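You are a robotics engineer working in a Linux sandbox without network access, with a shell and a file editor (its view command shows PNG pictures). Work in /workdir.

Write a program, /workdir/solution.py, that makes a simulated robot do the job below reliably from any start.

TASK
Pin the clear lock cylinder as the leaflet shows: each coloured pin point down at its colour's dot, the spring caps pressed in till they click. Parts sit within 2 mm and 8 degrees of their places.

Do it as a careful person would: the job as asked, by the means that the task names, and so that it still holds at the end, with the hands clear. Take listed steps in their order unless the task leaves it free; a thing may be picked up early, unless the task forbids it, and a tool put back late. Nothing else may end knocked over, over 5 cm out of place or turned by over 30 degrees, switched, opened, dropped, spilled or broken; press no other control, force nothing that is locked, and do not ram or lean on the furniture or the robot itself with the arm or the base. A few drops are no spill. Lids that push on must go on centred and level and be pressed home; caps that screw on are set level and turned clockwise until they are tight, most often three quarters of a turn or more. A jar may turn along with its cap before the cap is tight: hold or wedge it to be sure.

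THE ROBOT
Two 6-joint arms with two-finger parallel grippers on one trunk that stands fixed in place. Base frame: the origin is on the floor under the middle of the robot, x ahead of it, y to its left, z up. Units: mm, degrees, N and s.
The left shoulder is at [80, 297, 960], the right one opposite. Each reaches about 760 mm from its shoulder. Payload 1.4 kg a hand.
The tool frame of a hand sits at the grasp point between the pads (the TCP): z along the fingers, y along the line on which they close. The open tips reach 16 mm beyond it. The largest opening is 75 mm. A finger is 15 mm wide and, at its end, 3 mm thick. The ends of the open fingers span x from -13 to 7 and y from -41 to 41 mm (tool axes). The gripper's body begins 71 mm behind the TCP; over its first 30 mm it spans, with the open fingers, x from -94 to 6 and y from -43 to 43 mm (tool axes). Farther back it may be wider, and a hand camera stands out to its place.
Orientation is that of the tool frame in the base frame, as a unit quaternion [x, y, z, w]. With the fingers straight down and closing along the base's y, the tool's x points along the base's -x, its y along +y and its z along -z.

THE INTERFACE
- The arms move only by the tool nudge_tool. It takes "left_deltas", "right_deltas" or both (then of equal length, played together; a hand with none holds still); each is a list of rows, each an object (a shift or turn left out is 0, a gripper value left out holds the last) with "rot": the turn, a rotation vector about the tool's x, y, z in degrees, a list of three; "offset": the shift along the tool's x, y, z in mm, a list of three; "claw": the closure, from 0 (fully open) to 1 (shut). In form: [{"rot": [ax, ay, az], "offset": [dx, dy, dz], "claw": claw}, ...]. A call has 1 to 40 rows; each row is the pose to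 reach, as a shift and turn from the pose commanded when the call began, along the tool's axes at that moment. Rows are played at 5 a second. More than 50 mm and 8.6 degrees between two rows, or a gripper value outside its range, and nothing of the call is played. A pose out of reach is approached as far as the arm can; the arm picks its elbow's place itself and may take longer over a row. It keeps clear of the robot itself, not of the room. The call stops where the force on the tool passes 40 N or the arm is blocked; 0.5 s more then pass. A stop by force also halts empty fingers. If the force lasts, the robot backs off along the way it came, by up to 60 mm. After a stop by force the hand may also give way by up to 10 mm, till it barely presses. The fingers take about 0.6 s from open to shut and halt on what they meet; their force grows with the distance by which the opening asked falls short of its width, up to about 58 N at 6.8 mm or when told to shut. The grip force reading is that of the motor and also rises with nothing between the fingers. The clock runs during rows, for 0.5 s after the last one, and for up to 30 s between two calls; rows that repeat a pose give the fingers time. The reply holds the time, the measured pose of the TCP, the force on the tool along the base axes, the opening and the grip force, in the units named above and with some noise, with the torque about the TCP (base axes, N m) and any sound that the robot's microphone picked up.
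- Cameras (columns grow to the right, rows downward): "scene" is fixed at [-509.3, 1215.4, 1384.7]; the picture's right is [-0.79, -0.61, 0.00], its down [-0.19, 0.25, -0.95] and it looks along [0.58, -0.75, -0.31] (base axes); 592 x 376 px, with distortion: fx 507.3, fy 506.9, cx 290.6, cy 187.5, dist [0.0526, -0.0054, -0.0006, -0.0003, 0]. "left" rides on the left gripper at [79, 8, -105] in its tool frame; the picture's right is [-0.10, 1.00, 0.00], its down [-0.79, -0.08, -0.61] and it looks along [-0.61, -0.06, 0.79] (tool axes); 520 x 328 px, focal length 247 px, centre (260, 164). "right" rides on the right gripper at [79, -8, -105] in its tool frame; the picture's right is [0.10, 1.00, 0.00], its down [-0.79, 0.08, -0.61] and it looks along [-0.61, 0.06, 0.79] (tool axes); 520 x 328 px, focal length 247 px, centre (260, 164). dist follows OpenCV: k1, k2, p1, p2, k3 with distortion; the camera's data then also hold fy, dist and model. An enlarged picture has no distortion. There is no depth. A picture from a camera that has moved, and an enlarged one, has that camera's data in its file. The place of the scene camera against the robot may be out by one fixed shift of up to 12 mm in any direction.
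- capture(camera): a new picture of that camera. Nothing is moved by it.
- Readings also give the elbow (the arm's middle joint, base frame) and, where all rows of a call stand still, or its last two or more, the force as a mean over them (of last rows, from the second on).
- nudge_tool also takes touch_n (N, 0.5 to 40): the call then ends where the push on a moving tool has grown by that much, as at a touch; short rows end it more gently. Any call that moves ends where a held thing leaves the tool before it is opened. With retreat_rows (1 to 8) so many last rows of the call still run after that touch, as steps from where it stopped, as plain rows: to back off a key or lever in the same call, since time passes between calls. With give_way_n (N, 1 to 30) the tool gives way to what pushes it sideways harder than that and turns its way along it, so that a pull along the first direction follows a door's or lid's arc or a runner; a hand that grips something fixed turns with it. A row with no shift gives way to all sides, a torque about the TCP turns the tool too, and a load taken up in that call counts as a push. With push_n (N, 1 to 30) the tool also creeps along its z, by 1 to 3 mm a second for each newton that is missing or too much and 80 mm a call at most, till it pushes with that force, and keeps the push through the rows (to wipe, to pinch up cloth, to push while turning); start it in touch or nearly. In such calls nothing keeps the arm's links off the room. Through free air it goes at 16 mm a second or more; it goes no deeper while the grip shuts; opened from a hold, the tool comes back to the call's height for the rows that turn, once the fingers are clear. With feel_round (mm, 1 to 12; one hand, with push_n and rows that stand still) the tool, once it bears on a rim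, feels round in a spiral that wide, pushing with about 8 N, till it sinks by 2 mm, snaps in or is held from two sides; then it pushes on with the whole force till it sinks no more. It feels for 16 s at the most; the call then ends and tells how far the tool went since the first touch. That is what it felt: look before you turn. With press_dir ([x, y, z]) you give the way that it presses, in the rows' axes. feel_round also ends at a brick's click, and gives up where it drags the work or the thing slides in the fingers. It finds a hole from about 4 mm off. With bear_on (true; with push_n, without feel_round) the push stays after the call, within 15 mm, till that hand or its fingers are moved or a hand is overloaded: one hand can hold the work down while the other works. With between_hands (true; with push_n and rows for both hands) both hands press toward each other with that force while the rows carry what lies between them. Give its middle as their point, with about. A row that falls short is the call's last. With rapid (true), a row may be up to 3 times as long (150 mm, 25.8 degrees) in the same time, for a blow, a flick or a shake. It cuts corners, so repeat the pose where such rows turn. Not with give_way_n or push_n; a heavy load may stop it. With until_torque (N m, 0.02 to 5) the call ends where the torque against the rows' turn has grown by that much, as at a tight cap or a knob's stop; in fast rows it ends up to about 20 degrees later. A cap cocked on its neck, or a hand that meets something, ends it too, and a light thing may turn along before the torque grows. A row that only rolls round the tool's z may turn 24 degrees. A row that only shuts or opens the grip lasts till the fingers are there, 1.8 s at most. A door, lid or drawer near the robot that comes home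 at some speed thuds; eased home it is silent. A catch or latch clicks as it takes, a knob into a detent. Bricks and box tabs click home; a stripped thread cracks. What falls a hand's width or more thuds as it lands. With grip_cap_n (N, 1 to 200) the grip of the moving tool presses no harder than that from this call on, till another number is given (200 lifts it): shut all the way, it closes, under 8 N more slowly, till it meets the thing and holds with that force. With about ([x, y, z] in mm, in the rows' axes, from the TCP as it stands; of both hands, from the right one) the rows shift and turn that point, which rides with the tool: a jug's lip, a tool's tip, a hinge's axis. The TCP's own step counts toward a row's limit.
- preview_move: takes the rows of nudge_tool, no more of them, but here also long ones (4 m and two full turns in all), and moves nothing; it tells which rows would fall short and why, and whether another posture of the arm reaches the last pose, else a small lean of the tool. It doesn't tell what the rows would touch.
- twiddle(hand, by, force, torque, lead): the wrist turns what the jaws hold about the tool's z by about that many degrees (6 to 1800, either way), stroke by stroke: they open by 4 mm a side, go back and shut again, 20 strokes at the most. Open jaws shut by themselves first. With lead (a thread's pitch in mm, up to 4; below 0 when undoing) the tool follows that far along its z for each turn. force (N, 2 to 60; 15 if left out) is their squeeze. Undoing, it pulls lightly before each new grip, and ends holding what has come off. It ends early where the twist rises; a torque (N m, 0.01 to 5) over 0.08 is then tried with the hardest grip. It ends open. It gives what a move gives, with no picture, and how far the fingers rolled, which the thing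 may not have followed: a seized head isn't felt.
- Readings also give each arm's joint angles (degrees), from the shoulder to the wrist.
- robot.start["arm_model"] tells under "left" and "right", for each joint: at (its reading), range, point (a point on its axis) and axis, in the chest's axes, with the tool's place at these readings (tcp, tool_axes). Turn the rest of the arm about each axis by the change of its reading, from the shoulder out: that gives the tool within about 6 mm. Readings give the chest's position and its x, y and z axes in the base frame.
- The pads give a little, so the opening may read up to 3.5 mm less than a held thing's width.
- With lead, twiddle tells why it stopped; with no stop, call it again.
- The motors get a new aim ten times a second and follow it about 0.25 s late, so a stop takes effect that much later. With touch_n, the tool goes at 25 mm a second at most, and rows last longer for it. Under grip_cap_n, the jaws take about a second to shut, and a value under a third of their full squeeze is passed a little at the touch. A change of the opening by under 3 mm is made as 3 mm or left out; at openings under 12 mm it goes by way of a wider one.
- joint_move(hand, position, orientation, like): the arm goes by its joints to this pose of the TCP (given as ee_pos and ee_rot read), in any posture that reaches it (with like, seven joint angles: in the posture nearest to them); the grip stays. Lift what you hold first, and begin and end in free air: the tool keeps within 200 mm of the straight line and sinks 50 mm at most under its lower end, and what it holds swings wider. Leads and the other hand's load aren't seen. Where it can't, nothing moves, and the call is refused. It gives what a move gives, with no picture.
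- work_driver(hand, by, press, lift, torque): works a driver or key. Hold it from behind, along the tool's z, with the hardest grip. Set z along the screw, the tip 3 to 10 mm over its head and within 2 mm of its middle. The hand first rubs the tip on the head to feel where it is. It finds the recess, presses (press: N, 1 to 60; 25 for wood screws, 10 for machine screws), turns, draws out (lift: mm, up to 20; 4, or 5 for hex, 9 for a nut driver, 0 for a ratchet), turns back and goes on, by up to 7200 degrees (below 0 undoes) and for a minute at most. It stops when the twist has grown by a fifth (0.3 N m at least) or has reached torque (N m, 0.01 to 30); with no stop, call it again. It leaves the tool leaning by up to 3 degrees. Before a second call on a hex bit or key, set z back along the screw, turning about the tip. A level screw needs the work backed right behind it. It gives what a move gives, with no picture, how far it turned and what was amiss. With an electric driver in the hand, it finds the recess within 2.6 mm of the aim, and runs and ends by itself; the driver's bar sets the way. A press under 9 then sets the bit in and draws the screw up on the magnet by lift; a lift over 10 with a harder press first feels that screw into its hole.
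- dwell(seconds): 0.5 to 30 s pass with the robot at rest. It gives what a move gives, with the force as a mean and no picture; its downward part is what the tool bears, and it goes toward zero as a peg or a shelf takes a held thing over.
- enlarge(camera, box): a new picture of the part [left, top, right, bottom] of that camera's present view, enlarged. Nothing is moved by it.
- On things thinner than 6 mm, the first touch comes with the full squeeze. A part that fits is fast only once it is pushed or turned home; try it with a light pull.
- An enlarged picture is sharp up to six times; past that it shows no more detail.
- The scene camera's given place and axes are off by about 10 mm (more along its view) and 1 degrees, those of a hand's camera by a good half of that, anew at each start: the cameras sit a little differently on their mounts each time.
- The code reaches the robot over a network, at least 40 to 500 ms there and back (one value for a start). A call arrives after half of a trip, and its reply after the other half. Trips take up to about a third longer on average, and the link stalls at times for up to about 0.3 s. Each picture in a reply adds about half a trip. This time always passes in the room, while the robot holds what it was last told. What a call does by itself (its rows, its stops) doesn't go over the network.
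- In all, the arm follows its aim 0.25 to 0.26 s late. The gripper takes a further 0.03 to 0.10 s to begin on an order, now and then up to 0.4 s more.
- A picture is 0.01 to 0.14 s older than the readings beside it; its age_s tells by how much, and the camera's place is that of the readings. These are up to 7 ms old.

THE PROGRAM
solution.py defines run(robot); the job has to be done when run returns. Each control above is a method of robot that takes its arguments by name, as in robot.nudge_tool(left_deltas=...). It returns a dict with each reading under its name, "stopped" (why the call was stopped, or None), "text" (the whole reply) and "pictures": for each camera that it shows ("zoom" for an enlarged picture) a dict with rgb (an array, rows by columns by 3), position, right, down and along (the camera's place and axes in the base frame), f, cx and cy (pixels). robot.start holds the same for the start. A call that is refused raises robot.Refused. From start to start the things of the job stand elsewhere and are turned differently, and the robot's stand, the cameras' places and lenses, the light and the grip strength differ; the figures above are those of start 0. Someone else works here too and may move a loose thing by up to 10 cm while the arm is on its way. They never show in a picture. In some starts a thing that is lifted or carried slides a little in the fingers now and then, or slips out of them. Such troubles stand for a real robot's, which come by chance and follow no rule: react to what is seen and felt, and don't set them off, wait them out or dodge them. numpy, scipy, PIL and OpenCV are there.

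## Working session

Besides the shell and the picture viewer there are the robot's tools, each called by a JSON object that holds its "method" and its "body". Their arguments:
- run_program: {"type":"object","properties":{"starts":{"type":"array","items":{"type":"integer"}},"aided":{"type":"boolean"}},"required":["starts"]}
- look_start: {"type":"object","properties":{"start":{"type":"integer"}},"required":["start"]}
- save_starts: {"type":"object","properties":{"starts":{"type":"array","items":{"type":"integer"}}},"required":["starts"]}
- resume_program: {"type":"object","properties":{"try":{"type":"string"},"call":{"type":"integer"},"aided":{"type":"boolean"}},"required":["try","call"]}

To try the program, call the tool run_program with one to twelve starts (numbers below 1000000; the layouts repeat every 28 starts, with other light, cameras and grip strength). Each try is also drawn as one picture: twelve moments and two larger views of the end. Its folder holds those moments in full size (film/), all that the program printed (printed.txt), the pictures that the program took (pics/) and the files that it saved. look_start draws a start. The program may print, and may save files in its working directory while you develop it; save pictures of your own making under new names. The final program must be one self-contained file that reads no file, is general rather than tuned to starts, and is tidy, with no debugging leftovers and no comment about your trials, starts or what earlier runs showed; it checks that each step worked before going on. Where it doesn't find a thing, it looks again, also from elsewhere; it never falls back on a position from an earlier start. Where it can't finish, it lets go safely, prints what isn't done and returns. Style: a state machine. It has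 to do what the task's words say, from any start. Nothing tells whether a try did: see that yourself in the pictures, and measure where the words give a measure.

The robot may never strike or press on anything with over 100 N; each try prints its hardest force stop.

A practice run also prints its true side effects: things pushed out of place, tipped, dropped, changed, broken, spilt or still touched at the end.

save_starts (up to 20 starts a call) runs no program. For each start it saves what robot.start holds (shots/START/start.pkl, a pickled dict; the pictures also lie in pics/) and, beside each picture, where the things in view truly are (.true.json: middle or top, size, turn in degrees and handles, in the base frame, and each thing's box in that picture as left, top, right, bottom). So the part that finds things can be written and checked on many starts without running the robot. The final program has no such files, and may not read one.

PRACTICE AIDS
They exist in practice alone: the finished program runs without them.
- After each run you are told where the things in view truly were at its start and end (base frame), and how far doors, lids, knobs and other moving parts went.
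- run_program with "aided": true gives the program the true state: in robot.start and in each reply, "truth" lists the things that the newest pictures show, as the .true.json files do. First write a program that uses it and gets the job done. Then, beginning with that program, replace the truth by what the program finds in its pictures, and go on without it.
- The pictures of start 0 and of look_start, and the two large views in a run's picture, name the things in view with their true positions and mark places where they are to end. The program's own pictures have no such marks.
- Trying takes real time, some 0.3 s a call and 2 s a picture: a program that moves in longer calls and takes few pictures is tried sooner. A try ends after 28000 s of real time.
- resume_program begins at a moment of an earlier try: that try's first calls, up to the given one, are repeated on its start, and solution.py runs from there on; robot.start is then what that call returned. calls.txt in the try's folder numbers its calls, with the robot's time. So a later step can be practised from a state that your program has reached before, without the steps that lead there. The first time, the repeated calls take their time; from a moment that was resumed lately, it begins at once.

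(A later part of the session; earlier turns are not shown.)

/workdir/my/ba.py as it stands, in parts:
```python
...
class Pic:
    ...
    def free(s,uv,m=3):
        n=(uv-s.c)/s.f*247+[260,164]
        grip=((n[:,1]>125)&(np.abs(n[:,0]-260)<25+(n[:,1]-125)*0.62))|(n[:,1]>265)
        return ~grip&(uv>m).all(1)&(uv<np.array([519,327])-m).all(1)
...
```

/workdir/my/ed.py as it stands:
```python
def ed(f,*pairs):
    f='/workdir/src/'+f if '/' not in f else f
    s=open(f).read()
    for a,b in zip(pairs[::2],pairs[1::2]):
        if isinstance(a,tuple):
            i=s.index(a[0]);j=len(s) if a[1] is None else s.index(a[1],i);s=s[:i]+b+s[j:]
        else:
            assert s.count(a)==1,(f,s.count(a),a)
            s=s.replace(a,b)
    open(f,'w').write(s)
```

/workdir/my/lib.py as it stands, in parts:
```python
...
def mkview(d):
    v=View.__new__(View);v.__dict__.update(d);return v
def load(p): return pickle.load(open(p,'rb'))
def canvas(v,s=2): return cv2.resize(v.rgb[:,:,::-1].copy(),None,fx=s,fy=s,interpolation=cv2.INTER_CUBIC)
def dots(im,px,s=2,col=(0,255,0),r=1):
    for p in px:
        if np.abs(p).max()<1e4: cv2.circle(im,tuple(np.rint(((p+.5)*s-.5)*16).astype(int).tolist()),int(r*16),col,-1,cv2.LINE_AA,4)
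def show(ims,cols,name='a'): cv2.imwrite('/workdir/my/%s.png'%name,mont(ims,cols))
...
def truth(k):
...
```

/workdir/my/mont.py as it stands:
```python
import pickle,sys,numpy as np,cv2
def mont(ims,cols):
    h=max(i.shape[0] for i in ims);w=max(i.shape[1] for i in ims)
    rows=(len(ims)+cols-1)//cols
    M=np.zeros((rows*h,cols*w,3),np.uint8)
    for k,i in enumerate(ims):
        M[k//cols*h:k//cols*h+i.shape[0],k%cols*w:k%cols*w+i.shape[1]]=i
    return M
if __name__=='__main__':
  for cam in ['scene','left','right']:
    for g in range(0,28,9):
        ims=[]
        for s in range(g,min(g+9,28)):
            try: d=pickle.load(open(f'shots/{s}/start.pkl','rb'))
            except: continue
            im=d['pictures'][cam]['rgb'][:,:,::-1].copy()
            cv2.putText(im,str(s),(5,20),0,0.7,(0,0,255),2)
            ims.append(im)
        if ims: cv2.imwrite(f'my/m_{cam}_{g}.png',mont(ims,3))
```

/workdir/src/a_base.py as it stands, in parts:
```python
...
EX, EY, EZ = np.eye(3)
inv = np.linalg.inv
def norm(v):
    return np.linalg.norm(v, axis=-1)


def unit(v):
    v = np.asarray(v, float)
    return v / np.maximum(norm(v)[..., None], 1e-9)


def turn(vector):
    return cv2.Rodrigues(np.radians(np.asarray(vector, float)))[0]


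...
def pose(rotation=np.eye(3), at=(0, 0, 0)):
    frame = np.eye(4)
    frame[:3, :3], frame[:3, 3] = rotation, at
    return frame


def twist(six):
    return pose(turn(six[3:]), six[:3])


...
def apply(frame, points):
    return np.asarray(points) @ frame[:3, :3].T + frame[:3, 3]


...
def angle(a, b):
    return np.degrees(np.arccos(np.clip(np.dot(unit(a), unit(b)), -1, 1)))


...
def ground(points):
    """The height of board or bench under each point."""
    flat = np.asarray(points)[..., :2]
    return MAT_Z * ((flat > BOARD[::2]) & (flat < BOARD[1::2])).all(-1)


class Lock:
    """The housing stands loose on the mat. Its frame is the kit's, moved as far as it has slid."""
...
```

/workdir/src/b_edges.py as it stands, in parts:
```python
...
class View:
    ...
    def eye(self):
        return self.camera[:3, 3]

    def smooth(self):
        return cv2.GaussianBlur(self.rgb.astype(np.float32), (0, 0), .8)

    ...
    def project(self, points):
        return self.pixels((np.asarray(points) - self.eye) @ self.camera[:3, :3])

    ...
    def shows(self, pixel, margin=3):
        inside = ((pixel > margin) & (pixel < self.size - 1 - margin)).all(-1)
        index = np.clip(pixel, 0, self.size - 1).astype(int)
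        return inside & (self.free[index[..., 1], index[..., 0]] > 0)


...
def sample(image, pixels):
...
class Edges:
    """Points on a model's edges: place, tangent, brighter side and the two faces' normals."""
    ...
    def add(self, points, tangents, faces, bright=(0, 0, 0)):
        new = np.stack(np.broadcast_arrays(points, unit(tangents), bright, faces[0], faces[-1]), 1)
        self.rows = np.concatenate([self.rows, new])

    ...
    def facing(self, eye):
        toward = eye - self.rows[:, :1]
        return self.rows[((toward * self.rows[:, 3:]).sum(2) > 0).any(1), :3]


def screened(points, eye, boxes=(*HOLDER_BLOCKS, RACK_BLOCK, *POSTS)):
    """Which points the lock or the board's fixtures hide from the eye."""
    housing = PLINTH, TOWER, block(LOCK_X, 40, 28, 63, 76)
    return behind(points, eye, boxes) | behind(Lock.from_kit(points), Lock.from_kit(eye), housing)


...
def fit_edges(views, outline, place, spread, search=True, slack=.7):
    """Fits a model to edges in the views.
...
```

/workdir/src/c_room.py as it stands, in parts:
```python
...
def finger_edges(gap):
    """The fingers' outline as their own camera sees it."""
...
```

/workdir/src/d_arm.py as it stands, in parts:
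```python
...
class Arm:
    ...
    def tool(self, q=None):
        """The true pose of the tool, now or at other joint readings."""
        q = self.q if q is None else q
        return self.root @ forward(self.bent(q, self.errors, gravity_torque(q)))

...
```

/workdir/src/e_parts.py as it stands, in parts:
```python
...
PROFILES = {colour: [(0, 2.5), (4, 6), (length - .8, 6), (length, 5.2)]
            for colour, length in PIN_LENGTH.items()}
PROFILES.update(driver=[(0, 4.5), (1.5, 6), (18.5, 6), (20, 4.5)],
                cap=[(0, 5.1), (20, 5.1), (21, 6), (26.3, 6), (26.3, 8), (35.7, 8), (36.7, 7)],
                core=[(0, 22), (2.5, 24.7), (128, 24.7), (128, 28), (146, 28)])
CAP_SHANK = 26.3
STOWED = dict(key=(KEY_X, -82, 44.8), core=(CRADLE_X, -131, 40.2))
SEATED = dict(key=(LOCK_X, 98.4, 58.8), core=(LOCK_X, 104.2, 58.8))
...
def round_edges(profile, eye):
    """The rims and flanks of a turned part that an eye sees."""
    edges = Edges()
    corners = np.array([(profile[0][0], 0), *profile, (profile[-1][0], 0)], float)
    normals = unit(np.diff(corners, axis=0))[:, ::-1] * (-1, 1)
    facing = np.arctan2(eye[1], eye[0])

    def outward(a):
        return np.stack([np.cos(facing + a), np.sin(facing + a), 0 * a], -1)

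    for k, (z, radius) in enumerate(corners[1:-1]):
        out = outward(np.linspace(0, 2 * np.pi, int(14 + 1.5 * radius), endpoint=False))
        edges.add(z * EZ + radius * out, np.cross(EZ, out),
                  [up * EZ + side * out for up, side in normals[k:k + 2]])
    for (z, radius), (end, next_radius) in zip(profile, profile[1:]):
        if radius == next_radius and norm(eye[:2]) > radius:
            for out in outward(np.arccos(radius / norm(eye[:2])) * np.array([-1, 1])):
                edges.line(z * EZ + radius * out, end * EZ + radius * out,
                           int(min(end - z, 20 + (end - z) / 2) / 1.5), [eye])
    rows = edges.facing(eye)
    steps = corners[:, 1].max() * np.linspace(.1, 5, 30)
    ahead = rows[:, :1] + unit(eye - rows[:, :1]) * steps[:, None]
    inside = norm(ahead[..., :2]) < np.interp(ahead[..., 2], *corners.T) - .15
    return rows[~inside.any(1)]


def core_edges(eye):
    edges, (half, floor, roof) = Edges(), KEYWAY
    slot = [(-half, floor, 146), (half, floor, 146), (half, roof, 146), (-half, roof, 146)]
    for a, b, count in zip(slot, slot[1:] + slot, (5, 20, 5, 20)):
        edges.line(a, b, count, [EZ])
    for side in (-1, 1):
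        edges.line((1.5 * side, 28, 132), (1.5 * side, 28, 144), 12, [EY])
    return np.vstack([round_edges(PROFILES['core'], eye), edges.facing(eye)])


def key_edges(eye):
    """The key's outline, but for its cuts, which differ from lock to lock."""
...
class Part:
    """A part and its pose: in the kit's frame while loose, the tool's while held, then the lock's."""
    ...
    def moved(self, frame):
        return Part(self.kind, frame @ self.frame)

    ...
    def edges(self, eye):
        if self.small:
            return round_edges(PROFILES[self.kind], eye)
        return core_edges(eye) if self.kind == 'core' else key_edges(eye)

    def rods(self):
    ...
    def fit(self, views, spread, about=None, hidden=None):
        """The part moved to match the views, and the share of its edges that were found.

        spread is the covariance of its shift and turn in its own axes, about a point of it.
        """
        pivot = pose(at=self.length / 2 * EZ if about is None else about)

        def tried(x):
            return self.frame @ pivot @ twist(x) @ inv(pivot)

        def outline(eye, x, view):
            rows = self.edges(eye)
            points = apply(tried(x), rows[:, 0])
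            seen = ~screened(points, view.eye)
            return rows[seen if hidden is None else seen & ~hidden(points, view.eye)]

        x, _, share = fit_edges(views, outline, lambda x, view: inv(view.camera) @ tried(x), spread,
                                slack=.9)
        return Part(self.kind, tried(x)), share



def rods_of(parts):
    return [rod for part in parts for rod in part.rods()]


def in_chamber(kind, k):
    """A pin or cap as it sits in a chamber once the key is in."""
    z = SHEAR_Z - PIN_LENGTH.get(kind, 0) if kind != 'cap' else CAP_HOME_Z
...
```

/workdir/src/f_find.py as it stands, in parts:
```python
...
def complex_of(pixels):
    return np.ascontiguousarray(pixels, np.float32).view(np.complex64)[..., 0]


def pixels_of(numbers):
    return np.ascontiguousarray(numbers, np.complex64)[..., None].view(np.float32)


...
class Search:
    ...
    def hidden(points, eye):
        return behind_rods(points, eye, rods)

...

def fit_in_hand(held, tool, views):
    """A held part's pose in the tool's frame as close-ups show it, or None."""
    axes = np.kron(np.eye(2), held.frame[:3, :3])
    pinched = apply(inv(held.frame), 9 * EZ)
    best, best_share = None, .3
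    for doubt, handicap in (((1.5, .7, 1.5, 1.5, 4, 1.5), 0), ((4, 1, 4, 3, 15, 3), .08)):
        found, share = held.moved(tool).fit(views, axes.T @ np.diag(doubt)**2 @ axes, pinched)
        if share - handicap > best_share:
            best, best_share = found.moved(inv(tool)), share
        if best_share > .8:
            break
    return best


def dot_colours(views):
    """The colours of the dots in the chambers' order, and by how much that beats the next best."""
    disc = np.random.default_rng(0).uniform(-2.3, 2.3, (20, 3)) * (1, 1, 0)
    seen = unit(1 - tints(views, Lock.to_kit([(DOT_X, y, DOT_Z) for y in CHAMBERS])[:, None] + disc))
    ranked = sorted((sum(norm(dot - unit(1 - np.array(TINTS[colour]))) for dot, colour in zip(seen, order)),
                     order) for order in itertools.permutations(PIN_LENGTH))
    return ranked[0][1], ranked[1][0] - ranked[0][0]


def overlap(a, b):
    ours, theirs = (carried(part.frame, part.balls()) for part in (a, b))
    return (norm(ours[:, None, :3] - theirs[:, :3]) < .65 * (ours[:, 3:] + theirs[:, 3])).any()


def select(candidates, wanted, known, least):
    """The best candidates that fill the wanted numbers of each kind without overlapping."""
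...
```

View /workdir/my/a.png

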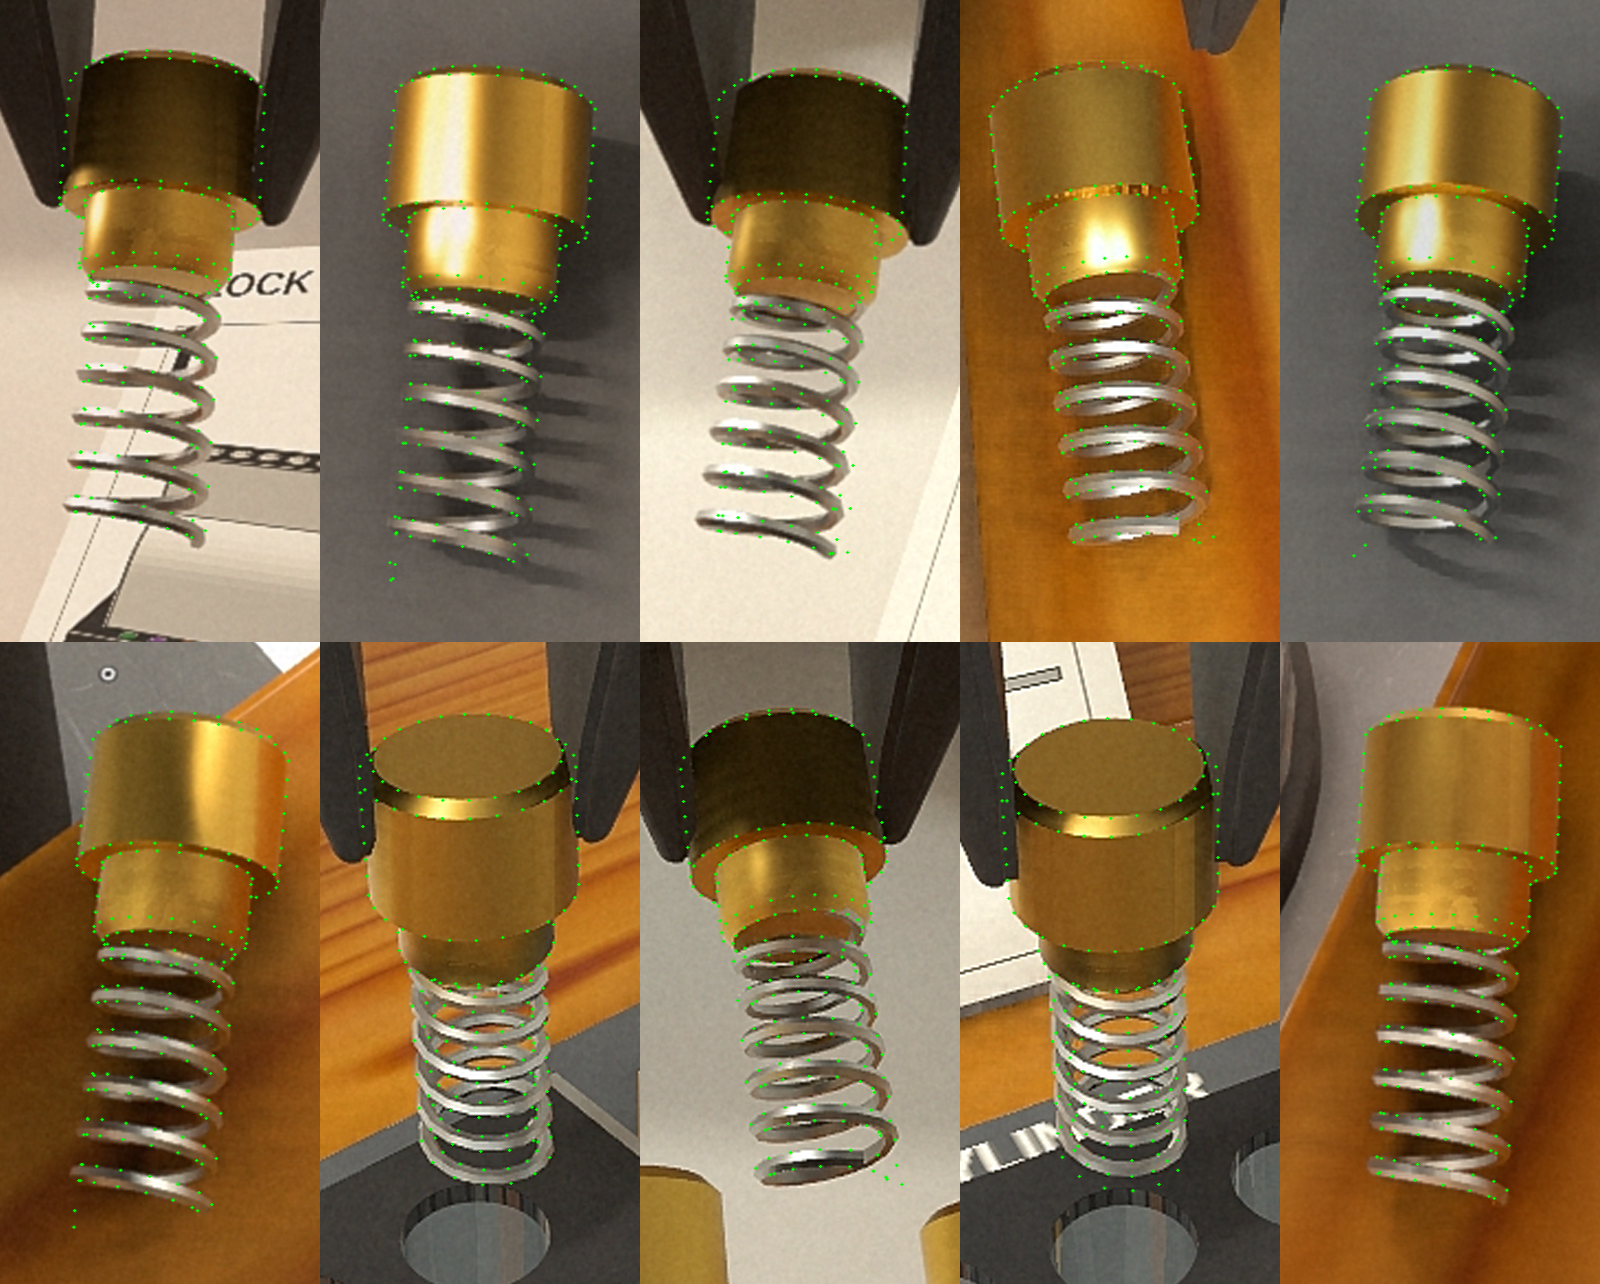

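```bash
cd /workdir; export OMP_NUM_THREADS=1 OPENBLAS_NUM_THREADS=1; cp -r src my/src_030; cat > my/t.py <<'E'
exec(open('/workdir/my/ed.py').read())
ed('e_parts.py',
"cap=[(0, 5.1), (20, 5.1), (21, 6), (26.3, 6), (26.3, 8), (35.7, 8), (36.7, 7)],",
"cap=[(0, 5.15), (19.9, 5.15), (20.8, 6), (25.9, 6), (25.9, 8), (35.8, 8), (36.7, 7.1)],",
"CAP_SHANK = 26.3\n","CAP_SHANK = 25.9\nCOIL_R, COIL_PITCH, COILS, WIRE_R = 4.7, 3.22, 6, .55\n",
('''    rows = edges.facing(eye)
    steps = corners''','def core_edges'),'''    return unhidden(edges.facing(eye), profile, eye)


def unhidden(rows, profile, eye):
    """Those edges that a turned body doesn't hide from the eye."""
    heights, radii = np.transpose(profile)
    ahead = rows[:, :1] + unit(eye - rows[:, :1]) * radii.max() * np.linspace(.1, 5, 30)[:, None]
    return rows[~(norm(ahead[..., :2]) < np.interp(ahead[..., 2], heights, radii, 0, 0) - .15).any(1)]


def cap_edges(eye):
    """The brass plug, and the near side of its spring, which is wound left-handed."""
    edges, plug = Edges(), PROFILES['cap'][1:]
    turns = np.linspace(0, COILS, 14 * COILS)[:, None]
    out = np.cos(2 * np.pi * turns) * EX - np.sin(2 * np.pi * turns) * EY
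    wire = COIL_R * out + (WIRE_R + COIL_PITCH * turns) * EZ
    along = COIL_PITCH * EZ - 2 * np.pi * COIL_R * np.cross(EZ, out)
    near = out @ unit(eye * (1, 1, 0)) > -.3
    for side in (-WIRE_R, WIRE_R):
        edges.add((wire + side * unit(np.cross(along, eye - wire)))[near], along[near], [eye])
    return np.vstack([round_edges(plug, eye), unhidden(edges.facing(eye), plug, eye)])


''',
'''        if self.small:
            return round_edges(PROFILES[self.kind], eye)
        return core_edges(eye) if self.kind == 'core' else key_edges(eye)
''','''        special = dict(core=core_edges, key=key_edges, cap=cap_edges).get(self.kind)
        return special(eye) if special else round_edges(PROFILES[self.kind], eye)
''')
E
python3 my/t.py; cat > my/capfit3.py <<'E'
exec(open('/workdir/my/lib.py').read())
from scipy.optimize import differential_evolution
C={(c['run'][9:],c['n']):c for c in load('my/cu.pkl') if c['kind']=='cap'}
def prep(c):
    v=mkview(c['v']);im=np.sqrt(v.smooth())
    f=((cv2.Sobel(im,-1,1,0)+1j*cv2.Sobel(im,-1,0,1))**2).sum(2);f=pixels_of(f/(np.abs(f)+3+.3*cv2.blur(np.abs(f),(9,9))));v.F=cv2.GaussianBlur(f,(0,0),.8);return v
ims=[]
for k in [('13',631),('13',439),('8',462),('2',611),('2',681)]:
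    c=C[k];v=prep(c);tool=c['tool'];H=c['held'];piv=pose(at=9*EZ)
    fr=lambda x:tool@piv@twist(x[:6])@inv(piv)@H@pose(turn(x[6]*EZ))
    rows=[cap_edges(apply(inv(fr(np.r_[np.zeros(6),a])),v.eye)) for a in range(0,360,10)]
    def sc(x):
        i=int(x[6]/10)%36;r=rows[i];F=fr(np.r_[x[:6],i*10])
        px=v.project(apply(F,r[:,0]));t=complex_of(unit(v.project(apply(F,r[:,0]+.1*r[:,1]))-px));ok=v.shows(px)
        return ((complex_of(sample(v.F,px))*t.conj()**2).real*ok).sum()/len(r)
    r=differential_evolution(sc,[(-3,3),(-1.5,1.5),(-3,3),(-6,6),(-20,20),(-6,6),(0,720)],popsize=25,maxiter=250,tol=1e-3,seed=0,polish=False)
    F=fr(r.x);print(k,r.fun,r.x,'tip',apply(inv(tool),F[:3,3])-H[:3,3],H[:3,2],H[:3,3]+31*H[:3,2])
    im=canvas(v,2.2);px=v.project(apply(F,cap_edges(apply(inv(F),v.eye))[:,0]));dots(im,px[v.shows(px)],2.2)
    dots(im,v.project(apply(tool,finger_edges(v.gap)[:,0])),2.2,(0,0,255))
    ims.append(im[::-1,::-1][:-40,400:740].copy())
show(ims,5)
E
time python3 my/capfit3.py
```

```text
('13', 631) -0.3769564628601074 [ -0.09   0.36  -2.11  -1.41   0.04  -0.29 703.4 ] tip [-0.09  0.49 -2.13] [-0.97  0.   -0.26] [ 2.31 -0.   13.11]
('13', 439) -0.3975834548473358 [  0.77   0.93  -0.44   5.97  -0.94   1.06 346.11] tip [0.59 0.3  0.04] [-0.96 -0.   -0.26] [ 1.3   0.   12.16]
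('8', 462) -0.3764610290527344 [  0.9   -0.45  -1.25  -6.     0.9   -0.45 681.61] tip [ 1.01  0.02 -1.79] [-0.99 -0.   -0.17] [ 2.19 -0.   10.91]
('2', 611) -0.40471237897872925 [ -0.16   0.11  -0.54  -1.96   1.02  -0.85 629.58] tip [-0.05 -0.18 -1.15] [-1.   -0.   -0.09] [ 3.7   0.   13.14]
('2', 681) -0.3710700571537018 [  0.69  -0.15  -0.27  -2.54   1.14  -0.17 326.57] tip [ 0.79 -0.03 -0.93] [-1.   -0.   -0.09] [ 1.94  0.   11.59]
real	0m36.400s
user	0m26.:00s
sys	0m0.317s
```

View /workdir/my/a.png

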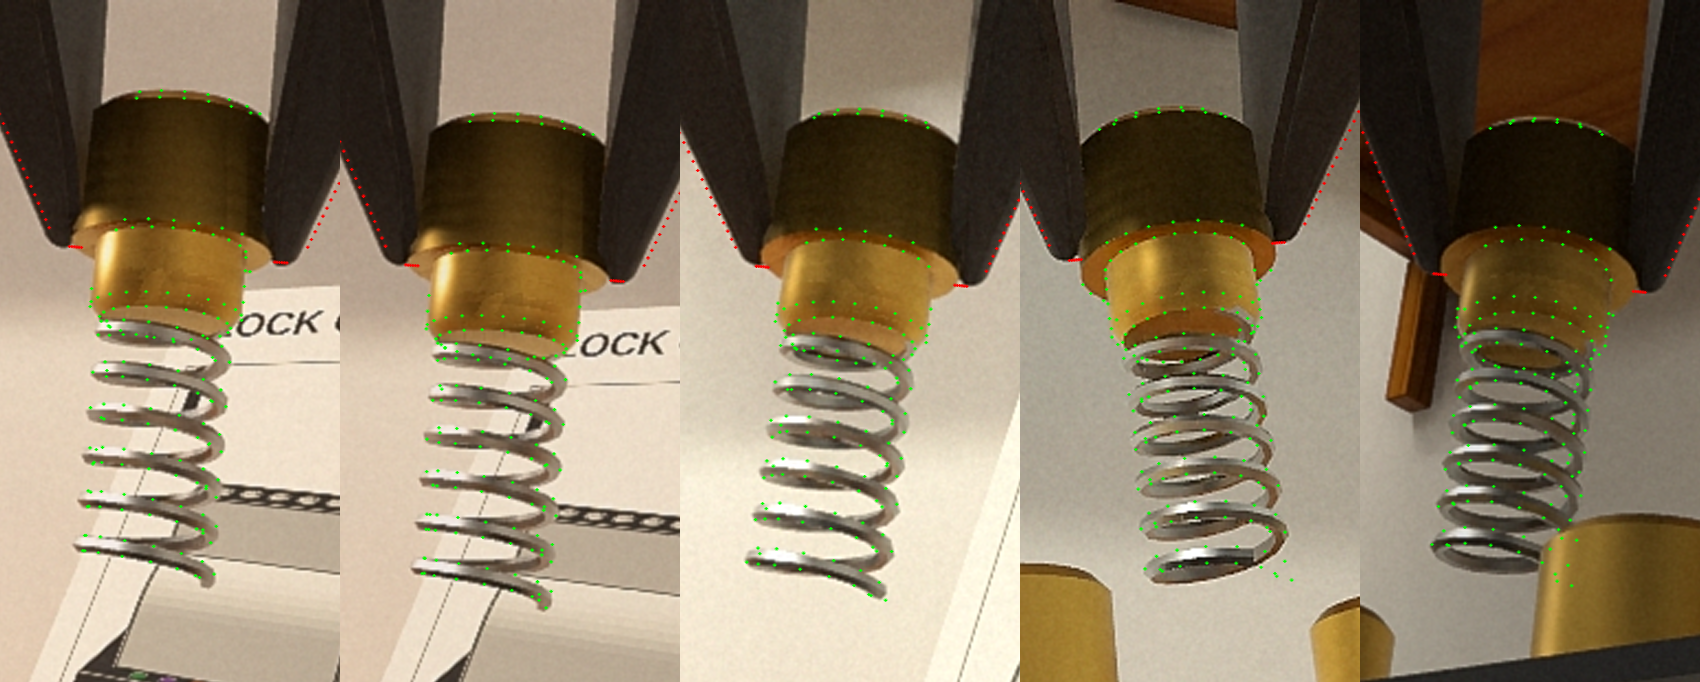

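```bash
cd /workdir; export OMP_NUM_THREADS=1 OPENBLAS_NUM_THREADS=1; cat > my/capfit4.py <<'E'
exec(open('/workdir/my/lib.py').read())
print({(t['kind'],tuple(t['size'])) for k in (0,2,8,13) for t in truth(k) if t['kind'] in('cap','driver','red')})
A=load('my/cu.pkl')
for c in A:
    if c['what']!='pre' or c['kind'] not in('cap','driver') or c['frame'][2,2]<.98: continue
    v=mkview(c['v']);Lock.frame=c['lock'];p=Part(c['kind'],c['frame']);z0=25.9 if c['kind']=='cap' else 0
    F=p.frame.copy();F[:3,:3]=np.eye(3);F[2,3]=(38-25.9) if c['kind']=='cap' else ground(p.tip)
    def tried(x): return F@pose(at=(x[0],x[1],z0))@np.diag([1+x[2]/100,1+x[2]/100,1+x[3]/100,1])@pose(at=-z0*EZ)
    def outline(eye,x,view):
        rows=p.edges(eye);return rows[~screened(apply(tried(x),rows[:,0]),view.eye)]
    x,_,s=fit_edges([v],outline,lambda x,view:inv(view.camera)@tried(x),np.diag([1,1,3,5.])**2)
    print(c['run'],c['n'],c['kind'],x,round(s,2),p.tip)
E
time python3 my/capfit4.py
```

```text
{('red', (12.0, 12.0, 19.0)), ('driver', (12.0, 12.0, 20.0)), ('cap', (16.0, 16.0, 37.0))}
030_start13 300 driver [ 0.03 -0.1   0.39  0.27] 0.87 [-10.88 278.99  11.13]
030_start13 320 driver [ 0.16 -0.23  0.15  0.19] 0.87 [109.1  338.01  11.22]
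030_start13 341 driver [-0.04  0.15  0.48  0.33] 0.79 [ -1.89 201.99  11.15]
030_start13 366 driver [-0.2   0.   -0.01  1.3 ] 0.71 [101.15 181.    11.19]
030_start13 385 driver [-0.33 -0.06  0.11  1.7 ] 0.88 [ 25.12 240.13  11.09]
030_start13 405 driver [-0.34  0.07  0.13  1.42] 0.92 [ 83.13 239.98  11.17]
030_start2 314 driver [ 0.02 -0.06  0.22  0.16] 0.75 [ 53.1  292.06  11.07]
030_start2 332 driver [-0.08 -0.07  0.25  0.35] 0.77 [ -6.88 209.99  11.17]
030_start2 351 driver [ 0.08 -0.12  0.09  0.32] 0.83 [ 42.08 164.01  11.13]
030_start2 374 driver [ 0.54 -0.19  1.11  1.3 ] 0.82 [126.12 221.03  11.12]
030_start2 394 driver [ 0.11 -0.07  0.4   0.29] 0.77 [ -2.91 278.05  11.13]
030_start2 414 driver [ 0.02 -0.05  0.31  0.24] 0.83 [ -9.92 165.96  11.16]
030_start2 474 cap [-0.03 -0.02 -0.1   0.64] 0.73 [-121.88   33.81   12.12]
030_start2 505 cap [ 0.05 -0.11  0.02  0.7 ] 0.77 [-121.96   -8.02   11.8 ]
030_start2 535 cap [ 0.07 -0.41 -0.32  0.85] 0.77 [-122.01   76.31   12.16]
030_start8 336 driver [ 0.05 -0.66  0.02 -0.23] 0.91 [ 84.08 362.02   0.19]
030_start8 353 driver [ 0.04 -0.05  0.14  0.29] 0.76 [ -3.96 252.01  11.15]
030_start8 371 driver [ 0.07  0.03  0.12 -0.  ] 0.82 [131.13 193.    11.12]
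030_start8 391 driver [0.08 0.06 0.43 0.22] 0.87 [  6.13 290.14  11.11]
030_start8 409 driver [ 0.08 -0.08  0.72  0.18] 0.81 [ 62.08 224.02  11.11]
030_start8 429 driver [ 0.15 -0.05  0.3   0.23] 0.85 [ 20.94 166.04  11.12]
030_start8 485 cap [ 0.06 -0.11 -0.41  1.42] 0.91 [-121.98  118.14   12.56]
030_start8 516 cap [ 0.4  -0.23 -0.28  0.33] 0.76 [-122.35   -7.78   12.47]
030_start8 550 cap [-0.06 -0.13 -1.17  2.51] 0.86 [-121.93  -49.88   12.47]
030_start8 582 cap [0.11 0.   0.14 0.54] 0.77 [-122.03  -91.95   12.52]
030_start8 611 cap [ 0.29 -0.25 -0.73  1.25] 0.88 [-122.25   34.14   12.33]
real	0m3.336s
user	0m1.373s
sys	0m0.165s
```

```bash
cd /workdir; export OMP_NUM_THREADS=1 OPENBLAS_NUM_THREADS=1; cat > my/t.py <<'E'
exec(open('/workdir/my/ed.py').read())
ed('e_parts.py',
"cap=[(0, 5.15), (19.9, 5.15), (20.8, 6), (25.9, 6), (25.9, 8), (35.8, 8), (36.7, 7.1)],",
"cap=[(0, 5.1), (20, 5.1), (20.9, 6), (26, 6), (26, 8), (36, 8), (37, 7)],",
"CAP_SHANK = 25.9\nCOIL_R, COIL_PITCH, COILS, WIRE_R = 4.7, 3.22, 6, .55\n","CAP_SHANK = 26\nCOIL_R, COIL_PITCH, COILS, WIRE_R = 4.7, 3.23, 6, .55\n")
E
python3 my/t.py; cat > my/capfit3.py <<'E'
exec(open('/workdir/my/lib.py').read())
from scipy.optimize import differential_evolution
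C={(c['run'][9:],c['n']):c for c in load('my/cu.pkl') if c['kind']=='cap'}
def prep(c):
    v=mkview(c['v']);im=np.sqrt(v.smooth())
    f=((cv2.Sobel(im,-1,1,0)+1j*cv2.Sobel(im,-1,0,1))**2).sum(2);f=pixels_of(f/(np.abs(f)+3+.3*cv2.blur(np.abs(f),(9,9))));v.F=cv2.GaussianBlur(f,(0,0),.8);return v
ims=[]
for k in [('13',631),('13',439),('8',462),('2',611),('2',681)]:
    c=C[k];v=prep(c);tool=c['tool'];H=c['held'];piv=pose(at=9*EZ);v.free[:]=1
    fr=lambda x:tool@piv@twist(x[:6])@inv(piv)@H
    r0=round_edges(PROFILES['cap'][1:],apply(inv(fr(np.zeros(6))),v.eye))
    def sc(x):
        r=r0;F=fr(x)
        px=v.project(apply(F,r[:,0]));t=complex_of(unit(v.project(apply(F,r[:,0]+.1*r[:,1]))-px));ok=v.shows(px)
        return ((complex_of(sample(v.F,px))*t.conj()**2).real*ok).sum()/len(r)
    r=differential_evolution(sc,[(-6,6),(-1.5,1.5),(-6,6),(-.1,.1),(-20,20),(-6,6)],popsize=25,maxiter=250,tol=1e-3,seed=0,polish=False)
    F=fr(r.x);print(k,r.fun,r.x,'tip',apply(inv(tool),F[:3,3])-H[:3,3],H[:3,2],H[:3,3]+31*H[:3,2])
    def s2(G):
        r=cap_edges(apply(inv(G),v.eye));px=v.project(apply(G,r[:,0]));t=complex_of(unit(v.project(apply(G,r[:,0]+.1*r[:,1]))-px));return ((complex_of(sample(v.F,px))*t.conj()**2).real).mean()
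    F=min((F@pose(turn(a*EZ)) for a in range(0,360,5)),key=s2);print(s2(F))
    im=canvas(v,2.2);px=v.project(apply(F,cap_edges(apply(inv(F),v.eye))[:,0]));dots(im,px[v.shows(px)],2.2)
    dots(im,v.project(apply(tool,finger_edges(v.gap)[:,0])),2.2,(0,0,255))
    ims.append(im[::-1,::-1][:-40,400:740].copy())
show(ims,5)
E
time python3 my/capfit3.py
```

```text
('13', 631) -0.434265673160553 [-1.19  0.33 -0.09 -0.06  0.26  0.83] tip [-1.13  0.81 -0.24] [-0.97  0.   -0.26] [ 2.31 -0.   13.11]
-0.42335483
('13', 439) -0.44855159521102905 [ 0.22  0.54  0.82 -0.05  0.18 -0.19] tip [0.26 0.44 0.72] [-0.96 -0.   -0.26] [ 1.3   0.   12.16]
-0.45256925
('8', 462) -0.4577617943286896 [-0.48  0.02  0.85  0.09 -0.56  0.45] tip [-0.56  0.26  1.17] [-0.99 -0.   -0.17] [ 2.19 -0.   10.91]
-0.4263228
('2', 611) -0.5227994322776794 [-0.81  0.22  0.75 -0.01  0.57 -0.92] tip [-0.75 -0.33  0.41] [-1.   -0.   -0.09] [ 3.7   0.   13.14]
-0.44599018
('2', 681) -0.4363049864768982 [ 0.2  -0.07  0.54 -0.05  0.92  0.47] tip [0.27 0.21 0.01] [-1.   -0.   -0.09] [ 1.94  0.   11.59]
-0.4270244
real	0m14.490s
user	0m9.239s
sys	0m0.188s
```

View /workdir/my/a.png

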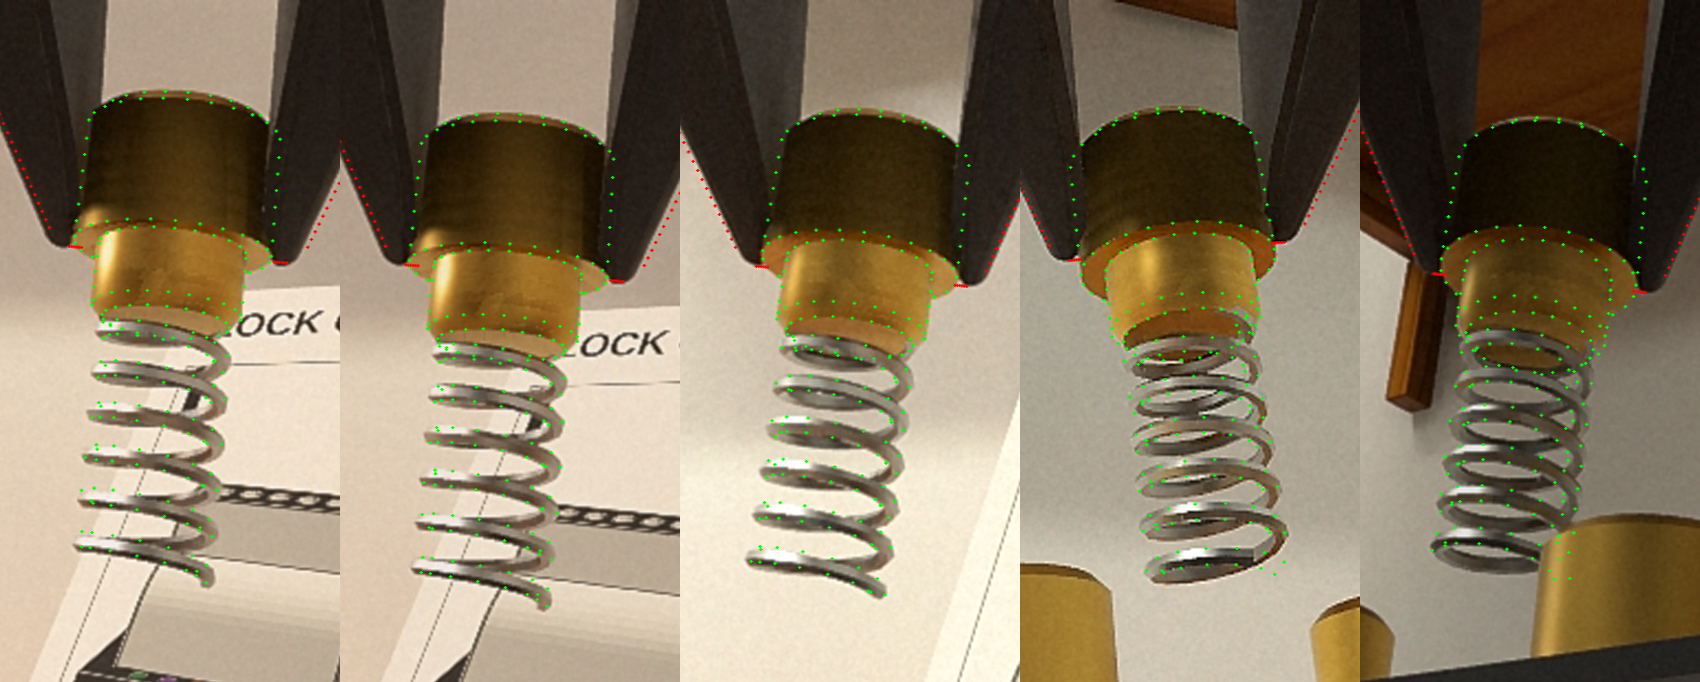

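```bash
cd /workdir; export OMP_NUM_THREADS=1 OPENBLAS_NUM_THREADS=1; cat > my/t.py <<'E'
exec(open('/workdir/my/ed.py').read())
ed('e_parts.py',
('''        pivot = pose(at=self.length / 2 * EZ if about''','def rods_of'),
'''        pivot = pose(at=self.length / 2 * EZ if about is None else about)
        if self.small:
            spread = block_diag(spread[:5, :5], 25**2)

        def spun(spin):
            def tried(x):
                if self.small:
                    return self.frame @ pivot @ twist([*x[:5], 0]) @ inv(pivot) @ pose(turn((spin + x[5]) * EZ))
                return self.frame @ pivot @ twist(x) @ inv(pivot)

            def outline(eye, x, view):
                rows = self.edges(eye)
                points = apply(tried(x), rows[:, 0])
                seen = ~screened(points, view.eye)
                return rows[seen if hidden is None else seen & ~hidden(points, view.eye)]

            x, _, share = fit_edges(views, outline, lambda x, view: inv(view.camera) @ tried(x), spread, slack=.9)
            return Part(self.kind, tried(x)), share

        return max(map(spun, range(0, 360, 72 if self.kind == 'cap' else 360)), key=lambda fit: fit[1])


''')
E
python3 my/t.py; cat > my/tf.py <<'E'
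exec(open('/workdir/my/lib.py').read())
A=load('my/cu.pkl');rng=np.random.default_rng(0)
_fit=Part.fit;S=[]
def fit(s,*a,**k):
    r=_fit(s,*a,**k);S.append(round(r[1],2));return r
Part.fit=fit
for c in A:
    if c['what']!='hand' or c['kind'] not in sys.argv[1:]: continue
    if c['run']=='030_start13' and c['kind']=='cap' and c['n']%3: continue
    v=mkview(c['v']);Lock.frame=c['lock'];h=Part(c['kind'],c['held']);o=[];t=time.time()
    for pert in ((0,0,0,0,0,0),(1.5,0,-1.5,0,4,0),(-3,0,1,0,-12,0),(2,0,3,0,20,0)):
        S.clear();f=fit_in_hand(h.moved(pose(at=9*EZ)@twist(np.array(pert,float))@pose(at=-9*EZ)),c['tool'],[v])
        o.append('%s %s'%(S,'None' if f is None else '%s %d'%((f.tip-h.tip).round(1),angle(f.axis,h.axis))))
    print(c['run'][9:],c['n'],c['kind'][:3],' | '.join(o),'%.1fs'%((time.time()-t)/4))
E
python3 my/tf.py cap | sed 's/  */ /g'
```

```text
13 459 cap [0.82] [ 0.8 0.5 -0.1] 0 | [0.83] [ 0.9 0.5 -0.4] 0 | [0.73, 0.74] [-0.2 0.6 1.6] 1 | [0.54, 0.55] [ 0.8 0.5 -2. ] 7 0.3s
13 471 cap [0.8] [ 0.8 0.6 -0.1] 0 | [0.8] [ 1. 0.6 -0.4] 0 | [0.67, 0.67] [-0.8 1. 2.7] 4 | [0.44, 0.59] [0.5 0.5 0.4] 0 0.3s
13 510 cap [0.82] [ 1.3 0.6 -0.9] 0 | [0.84] [ 0.8 0.6 -0.2] 0 | [0.65, 0.65] [-0.7 0.9 2.5] 3 | [0.45, 0.6] [ 0.7 0.7 -0. ] 0 0.3s
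13 525 cap [0.8, 0.78] [0.2 0.6 0.7] 0 | [0.81] [ 0.9 0.6 -0.4] 0 | [0.69, 0.78] [ 0.7 0.6 -0. ] 0 | [0.46, 0.55] [ 0.7 0.5 -0.1] 0 0.3s
13 681 cap [0.81] [-0.1 0.6 -1.9] 0 | [0.73, 0.81] [ 0.8 0.5 -3.8] 3 | [0.66, 0.64] [-2.3 1. 1.8] 3 | [0.41, 0.49] [ 4. 0.4 -4.8] 12 0.3s
13 693 cap [0.78, 0.8] [-0.2 0.6 -1.9] 0 | [0.77, 0.65] [ 0.4 0.6 -2.9] 1 | [0.61, 0.63] [-2.8 1.1 2.5] 4 | [0.42, 0.44] [ 4.3 0.3 -6.3] 17 0.4s
13 705 cap [0.81] [-0.3 0.6 -1.7] 0 | [0.8] [-0.2 0.6 -1.9] 0 | [0.67, 0.77] [-0.9 0.6 -0.7] 0 | [0.46, 0.48] [ 2.7 0.6 -6.8] 17 0.3s
2 483 cap [0.84] [ 1.1 0.3 -0.3] 0 | [0.86] [ 1.1 0.3 -0.4] 0 | [0.58, 0.58] [-5.5 -0.8 4.6] 8 | [0.48, 0.53] [ 5. -0.7 0. ] 8 0.3s
2 513 cap [0.8] [ 1. 0.1 -0.6] 0 | [0.84] [ 1. 0.1 -0.7] 0 | [0.55, 0.53] [-5.6 -0.7 5.4] 8 | [0.52, 0.69] [ 1. 0.8 -0.6] 1 0.3s
2 543 cap [0.85] [ 0.2 0.4 -1.1] 0 | [0.85] [ 0.2 0.4 -1.3] 1 | [0.63, 0.58] [-6.2 -0.7 3.7] 9 | [0.46, 0.47] [ 8.6 1.4 -4.4] 16 0.3s
2 576 cap [0.93] [ 2.4 -0.2 4.2] 7 | [0.93] [2.5 0. 4. ] 6 | [0.53, 0.51] [-2.8 0.7 1.4] 4 | [0.73, 0.87] [ 5.6 -2.2 10.7] 17 0.2s
2 580 cap [0.95] [ 2.5 -0.2 4. ] 6 | [0.95] [ 2.6 -0.2 3.8] 7 | [0.37, 0.48] [ 1.8 0.1 -1.7] 0 | [0.76, 0.77] [ 8.5 -0.7 7.6] 17 0.2s
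2 611 cap [0.79, 0.77] [-0.2 -0.2 -0.4] 0 | [0.78, 0.79] [-0.1 -0.2 -0.6] 0 | [0.71, 0.73] [-1.6 -0.5 2.4] 2 | [0.44, 0.7] [-1.4 -0.5 1.5] 0 0.4s
2 641 cap [0.7, 0.67] [-0. -0.1 -1. ] 1 | [0.74, 0.77] [ 1.2 -0.2 -2.7] 2 | [0.68, 0.76] [-5.7 0.3 6.2] 2 | [0.51, 0.51] [ 3.7 -0.1 -1.3] 24 0.3s
2 644 cap [0.67, 0.59] [-0.6 -0. -0.3] 0 | [0.73, 0.78] [ 1.3 -0.2 -2.9] 2 | [0.7, 0.78] [-5.3 0.4 5.8] 2 | [0.55, 0.56] [ 2.4 1.4 -1.3] 18 0.4s
2 681 cap [0.73, 0.7] [ 1.1 -0.1 -0.9] 0 | [0.72, 0.71] [ 0.5 -0.1 -0.9] 2 | [0.65, 0.71] [-3.5 0.2 6.9] 5 | [0.46, 0.51] [ 1. -0.1 -3.6] 10 0.4s
8 462 cap [0.8, 0.81] [ 0.9 -0.1 -1.4] 0 | [0.81] [ 0.8 -0.1 -1.1] 0 | [0.67, 0.79] [-0. 0.1 0.3] 0 | [0.42, 0.56] [-1.6 0.1 3.2] 3 0.3s
8 495 cap [0.78, 0.76] [ 1.4 -0. -0.8] 0 | [0.78, 0.74] [ 1.5 -0.1 -1. ] 0 | [0.54, 0.5] [-6. 0. 4.4] 9 | [0.4, 0.51] [ 6.1 -0.5 -1.9] 8 0.4s
8 527 cap [0.79, 0.77] [-0.7 -0.4 0.3] 0 | [0.76, 0.73] [ 0.1 -0.6 -0.5] 0 | [0.58, 0.56] [-6.3 -0.4 2.4] 9 | [0.4, 0.42] [10. -1.6 -2. ] 16 0.4s
8 559 cap [0.78, 0.76] [ 1.2 -0.3 1. ] 0 | [0.79, 0.77] [ 2.1 -0.5 0.3] 0 | [0.47, 0.52] [-6.1 0.2 3.4] 9 | [0.49, 0.44] [ 8.4 -0.6 -0.3] 14 0.5s
8 589 cap [0.8] [-0.3 -0.2 0.7] 0 | [0.76, 0.78] [ 0.8 -0.4 -0.4] 0 | [0.57, 0.57] [-5.3 1. 3.4] 8 | [0.4, 0.44] [ 8.7 -1.1 -1. ] 14 0.4s
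8 618 cap [0.78, 0.8] [ 0.7 -0.6 -1. ] 0 | [0.8] [ 0.7 -0.6 -1.2] 0 | [0.48, 0.6] [-5.8 -0.6 -1. ] 16 | [0.44, 0.42] [ 8.2 -0.2 -3. ] 14 0.3s
```

```bash
cd /workdir; export OMP_NUM_THREADS=1 OPENBLAS_NUM_THREADS=1; cat > my/t.py <<'E'
exec(open('/workdir/my/ed.py').read())
ed('f_find.py',
('def fit_in_hand','def dot_colours'),
'''def fit_in_hand(held, tool, views):
    """A held part's pose in the tool's frame as close-ups show it, or None.

    It may have slid and turned between the pads; that is believed where it fits clearly better.
    """
    pads = pose(at=9 * EZ)

    def fit(guess, shift):
        axes, doubt = np.kron(np.eye(2), guess.frame[:3, :3]), np.diag([shift, .6, shift, 1, 4, 1])
        found, share = guess.moved(tool).fit(views, axes.T @ doubt**2 @ axes, apply(inv(guess.frame), 9 * EZ))
        return found.moved(inv(tool)), share

    def merit(result):
        return result[1] - .002 * (angle(result[0].axis, held.axis) + norm(result[0].middle - held.middle))

    usual = fit(held, 1.5)
    if usual[1] > .85:
        return usual[0]
    slips = [(x, 0, z, 0, tilt, 0) for tilt in (0, -6, 6, -12, 12, -20, 20, -30, 30, -42, 42)
             for x, z in ((-2, -1.5), (2, 1.5))]
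    results = [fit(held.moved(pads @ twist(slip) @ inv(pads)), 2.5) for slip in slips]
    for kept in (5, 3, 2):
        results += [fit(found, 1.5) for found, _ in sorted(results, key=merit)[-kept:]]
    best = max(results, key=merit)
    found, share = best if merit(best) > merit(usual) + .04 else usual
    return found if share > .4 else None


''')
E
python3 my/t.py; sed -i "s/o.append('%s %s'%(S,/o.append('%s %s'%((S[0],max(S)),/" my/tf.py
python3 my/tf.py cap | sed 's/  */ /g' > my/o1.txt & python3 my/tf.py driver red purple green| sed 's/  */ /g' > my/o2.txt; wait; cat my/o1.txt my/o2.txt
```

```text
Still running in the background as job /tmp/bash_jobs.1000/a752582001bc (pid 7440).
```

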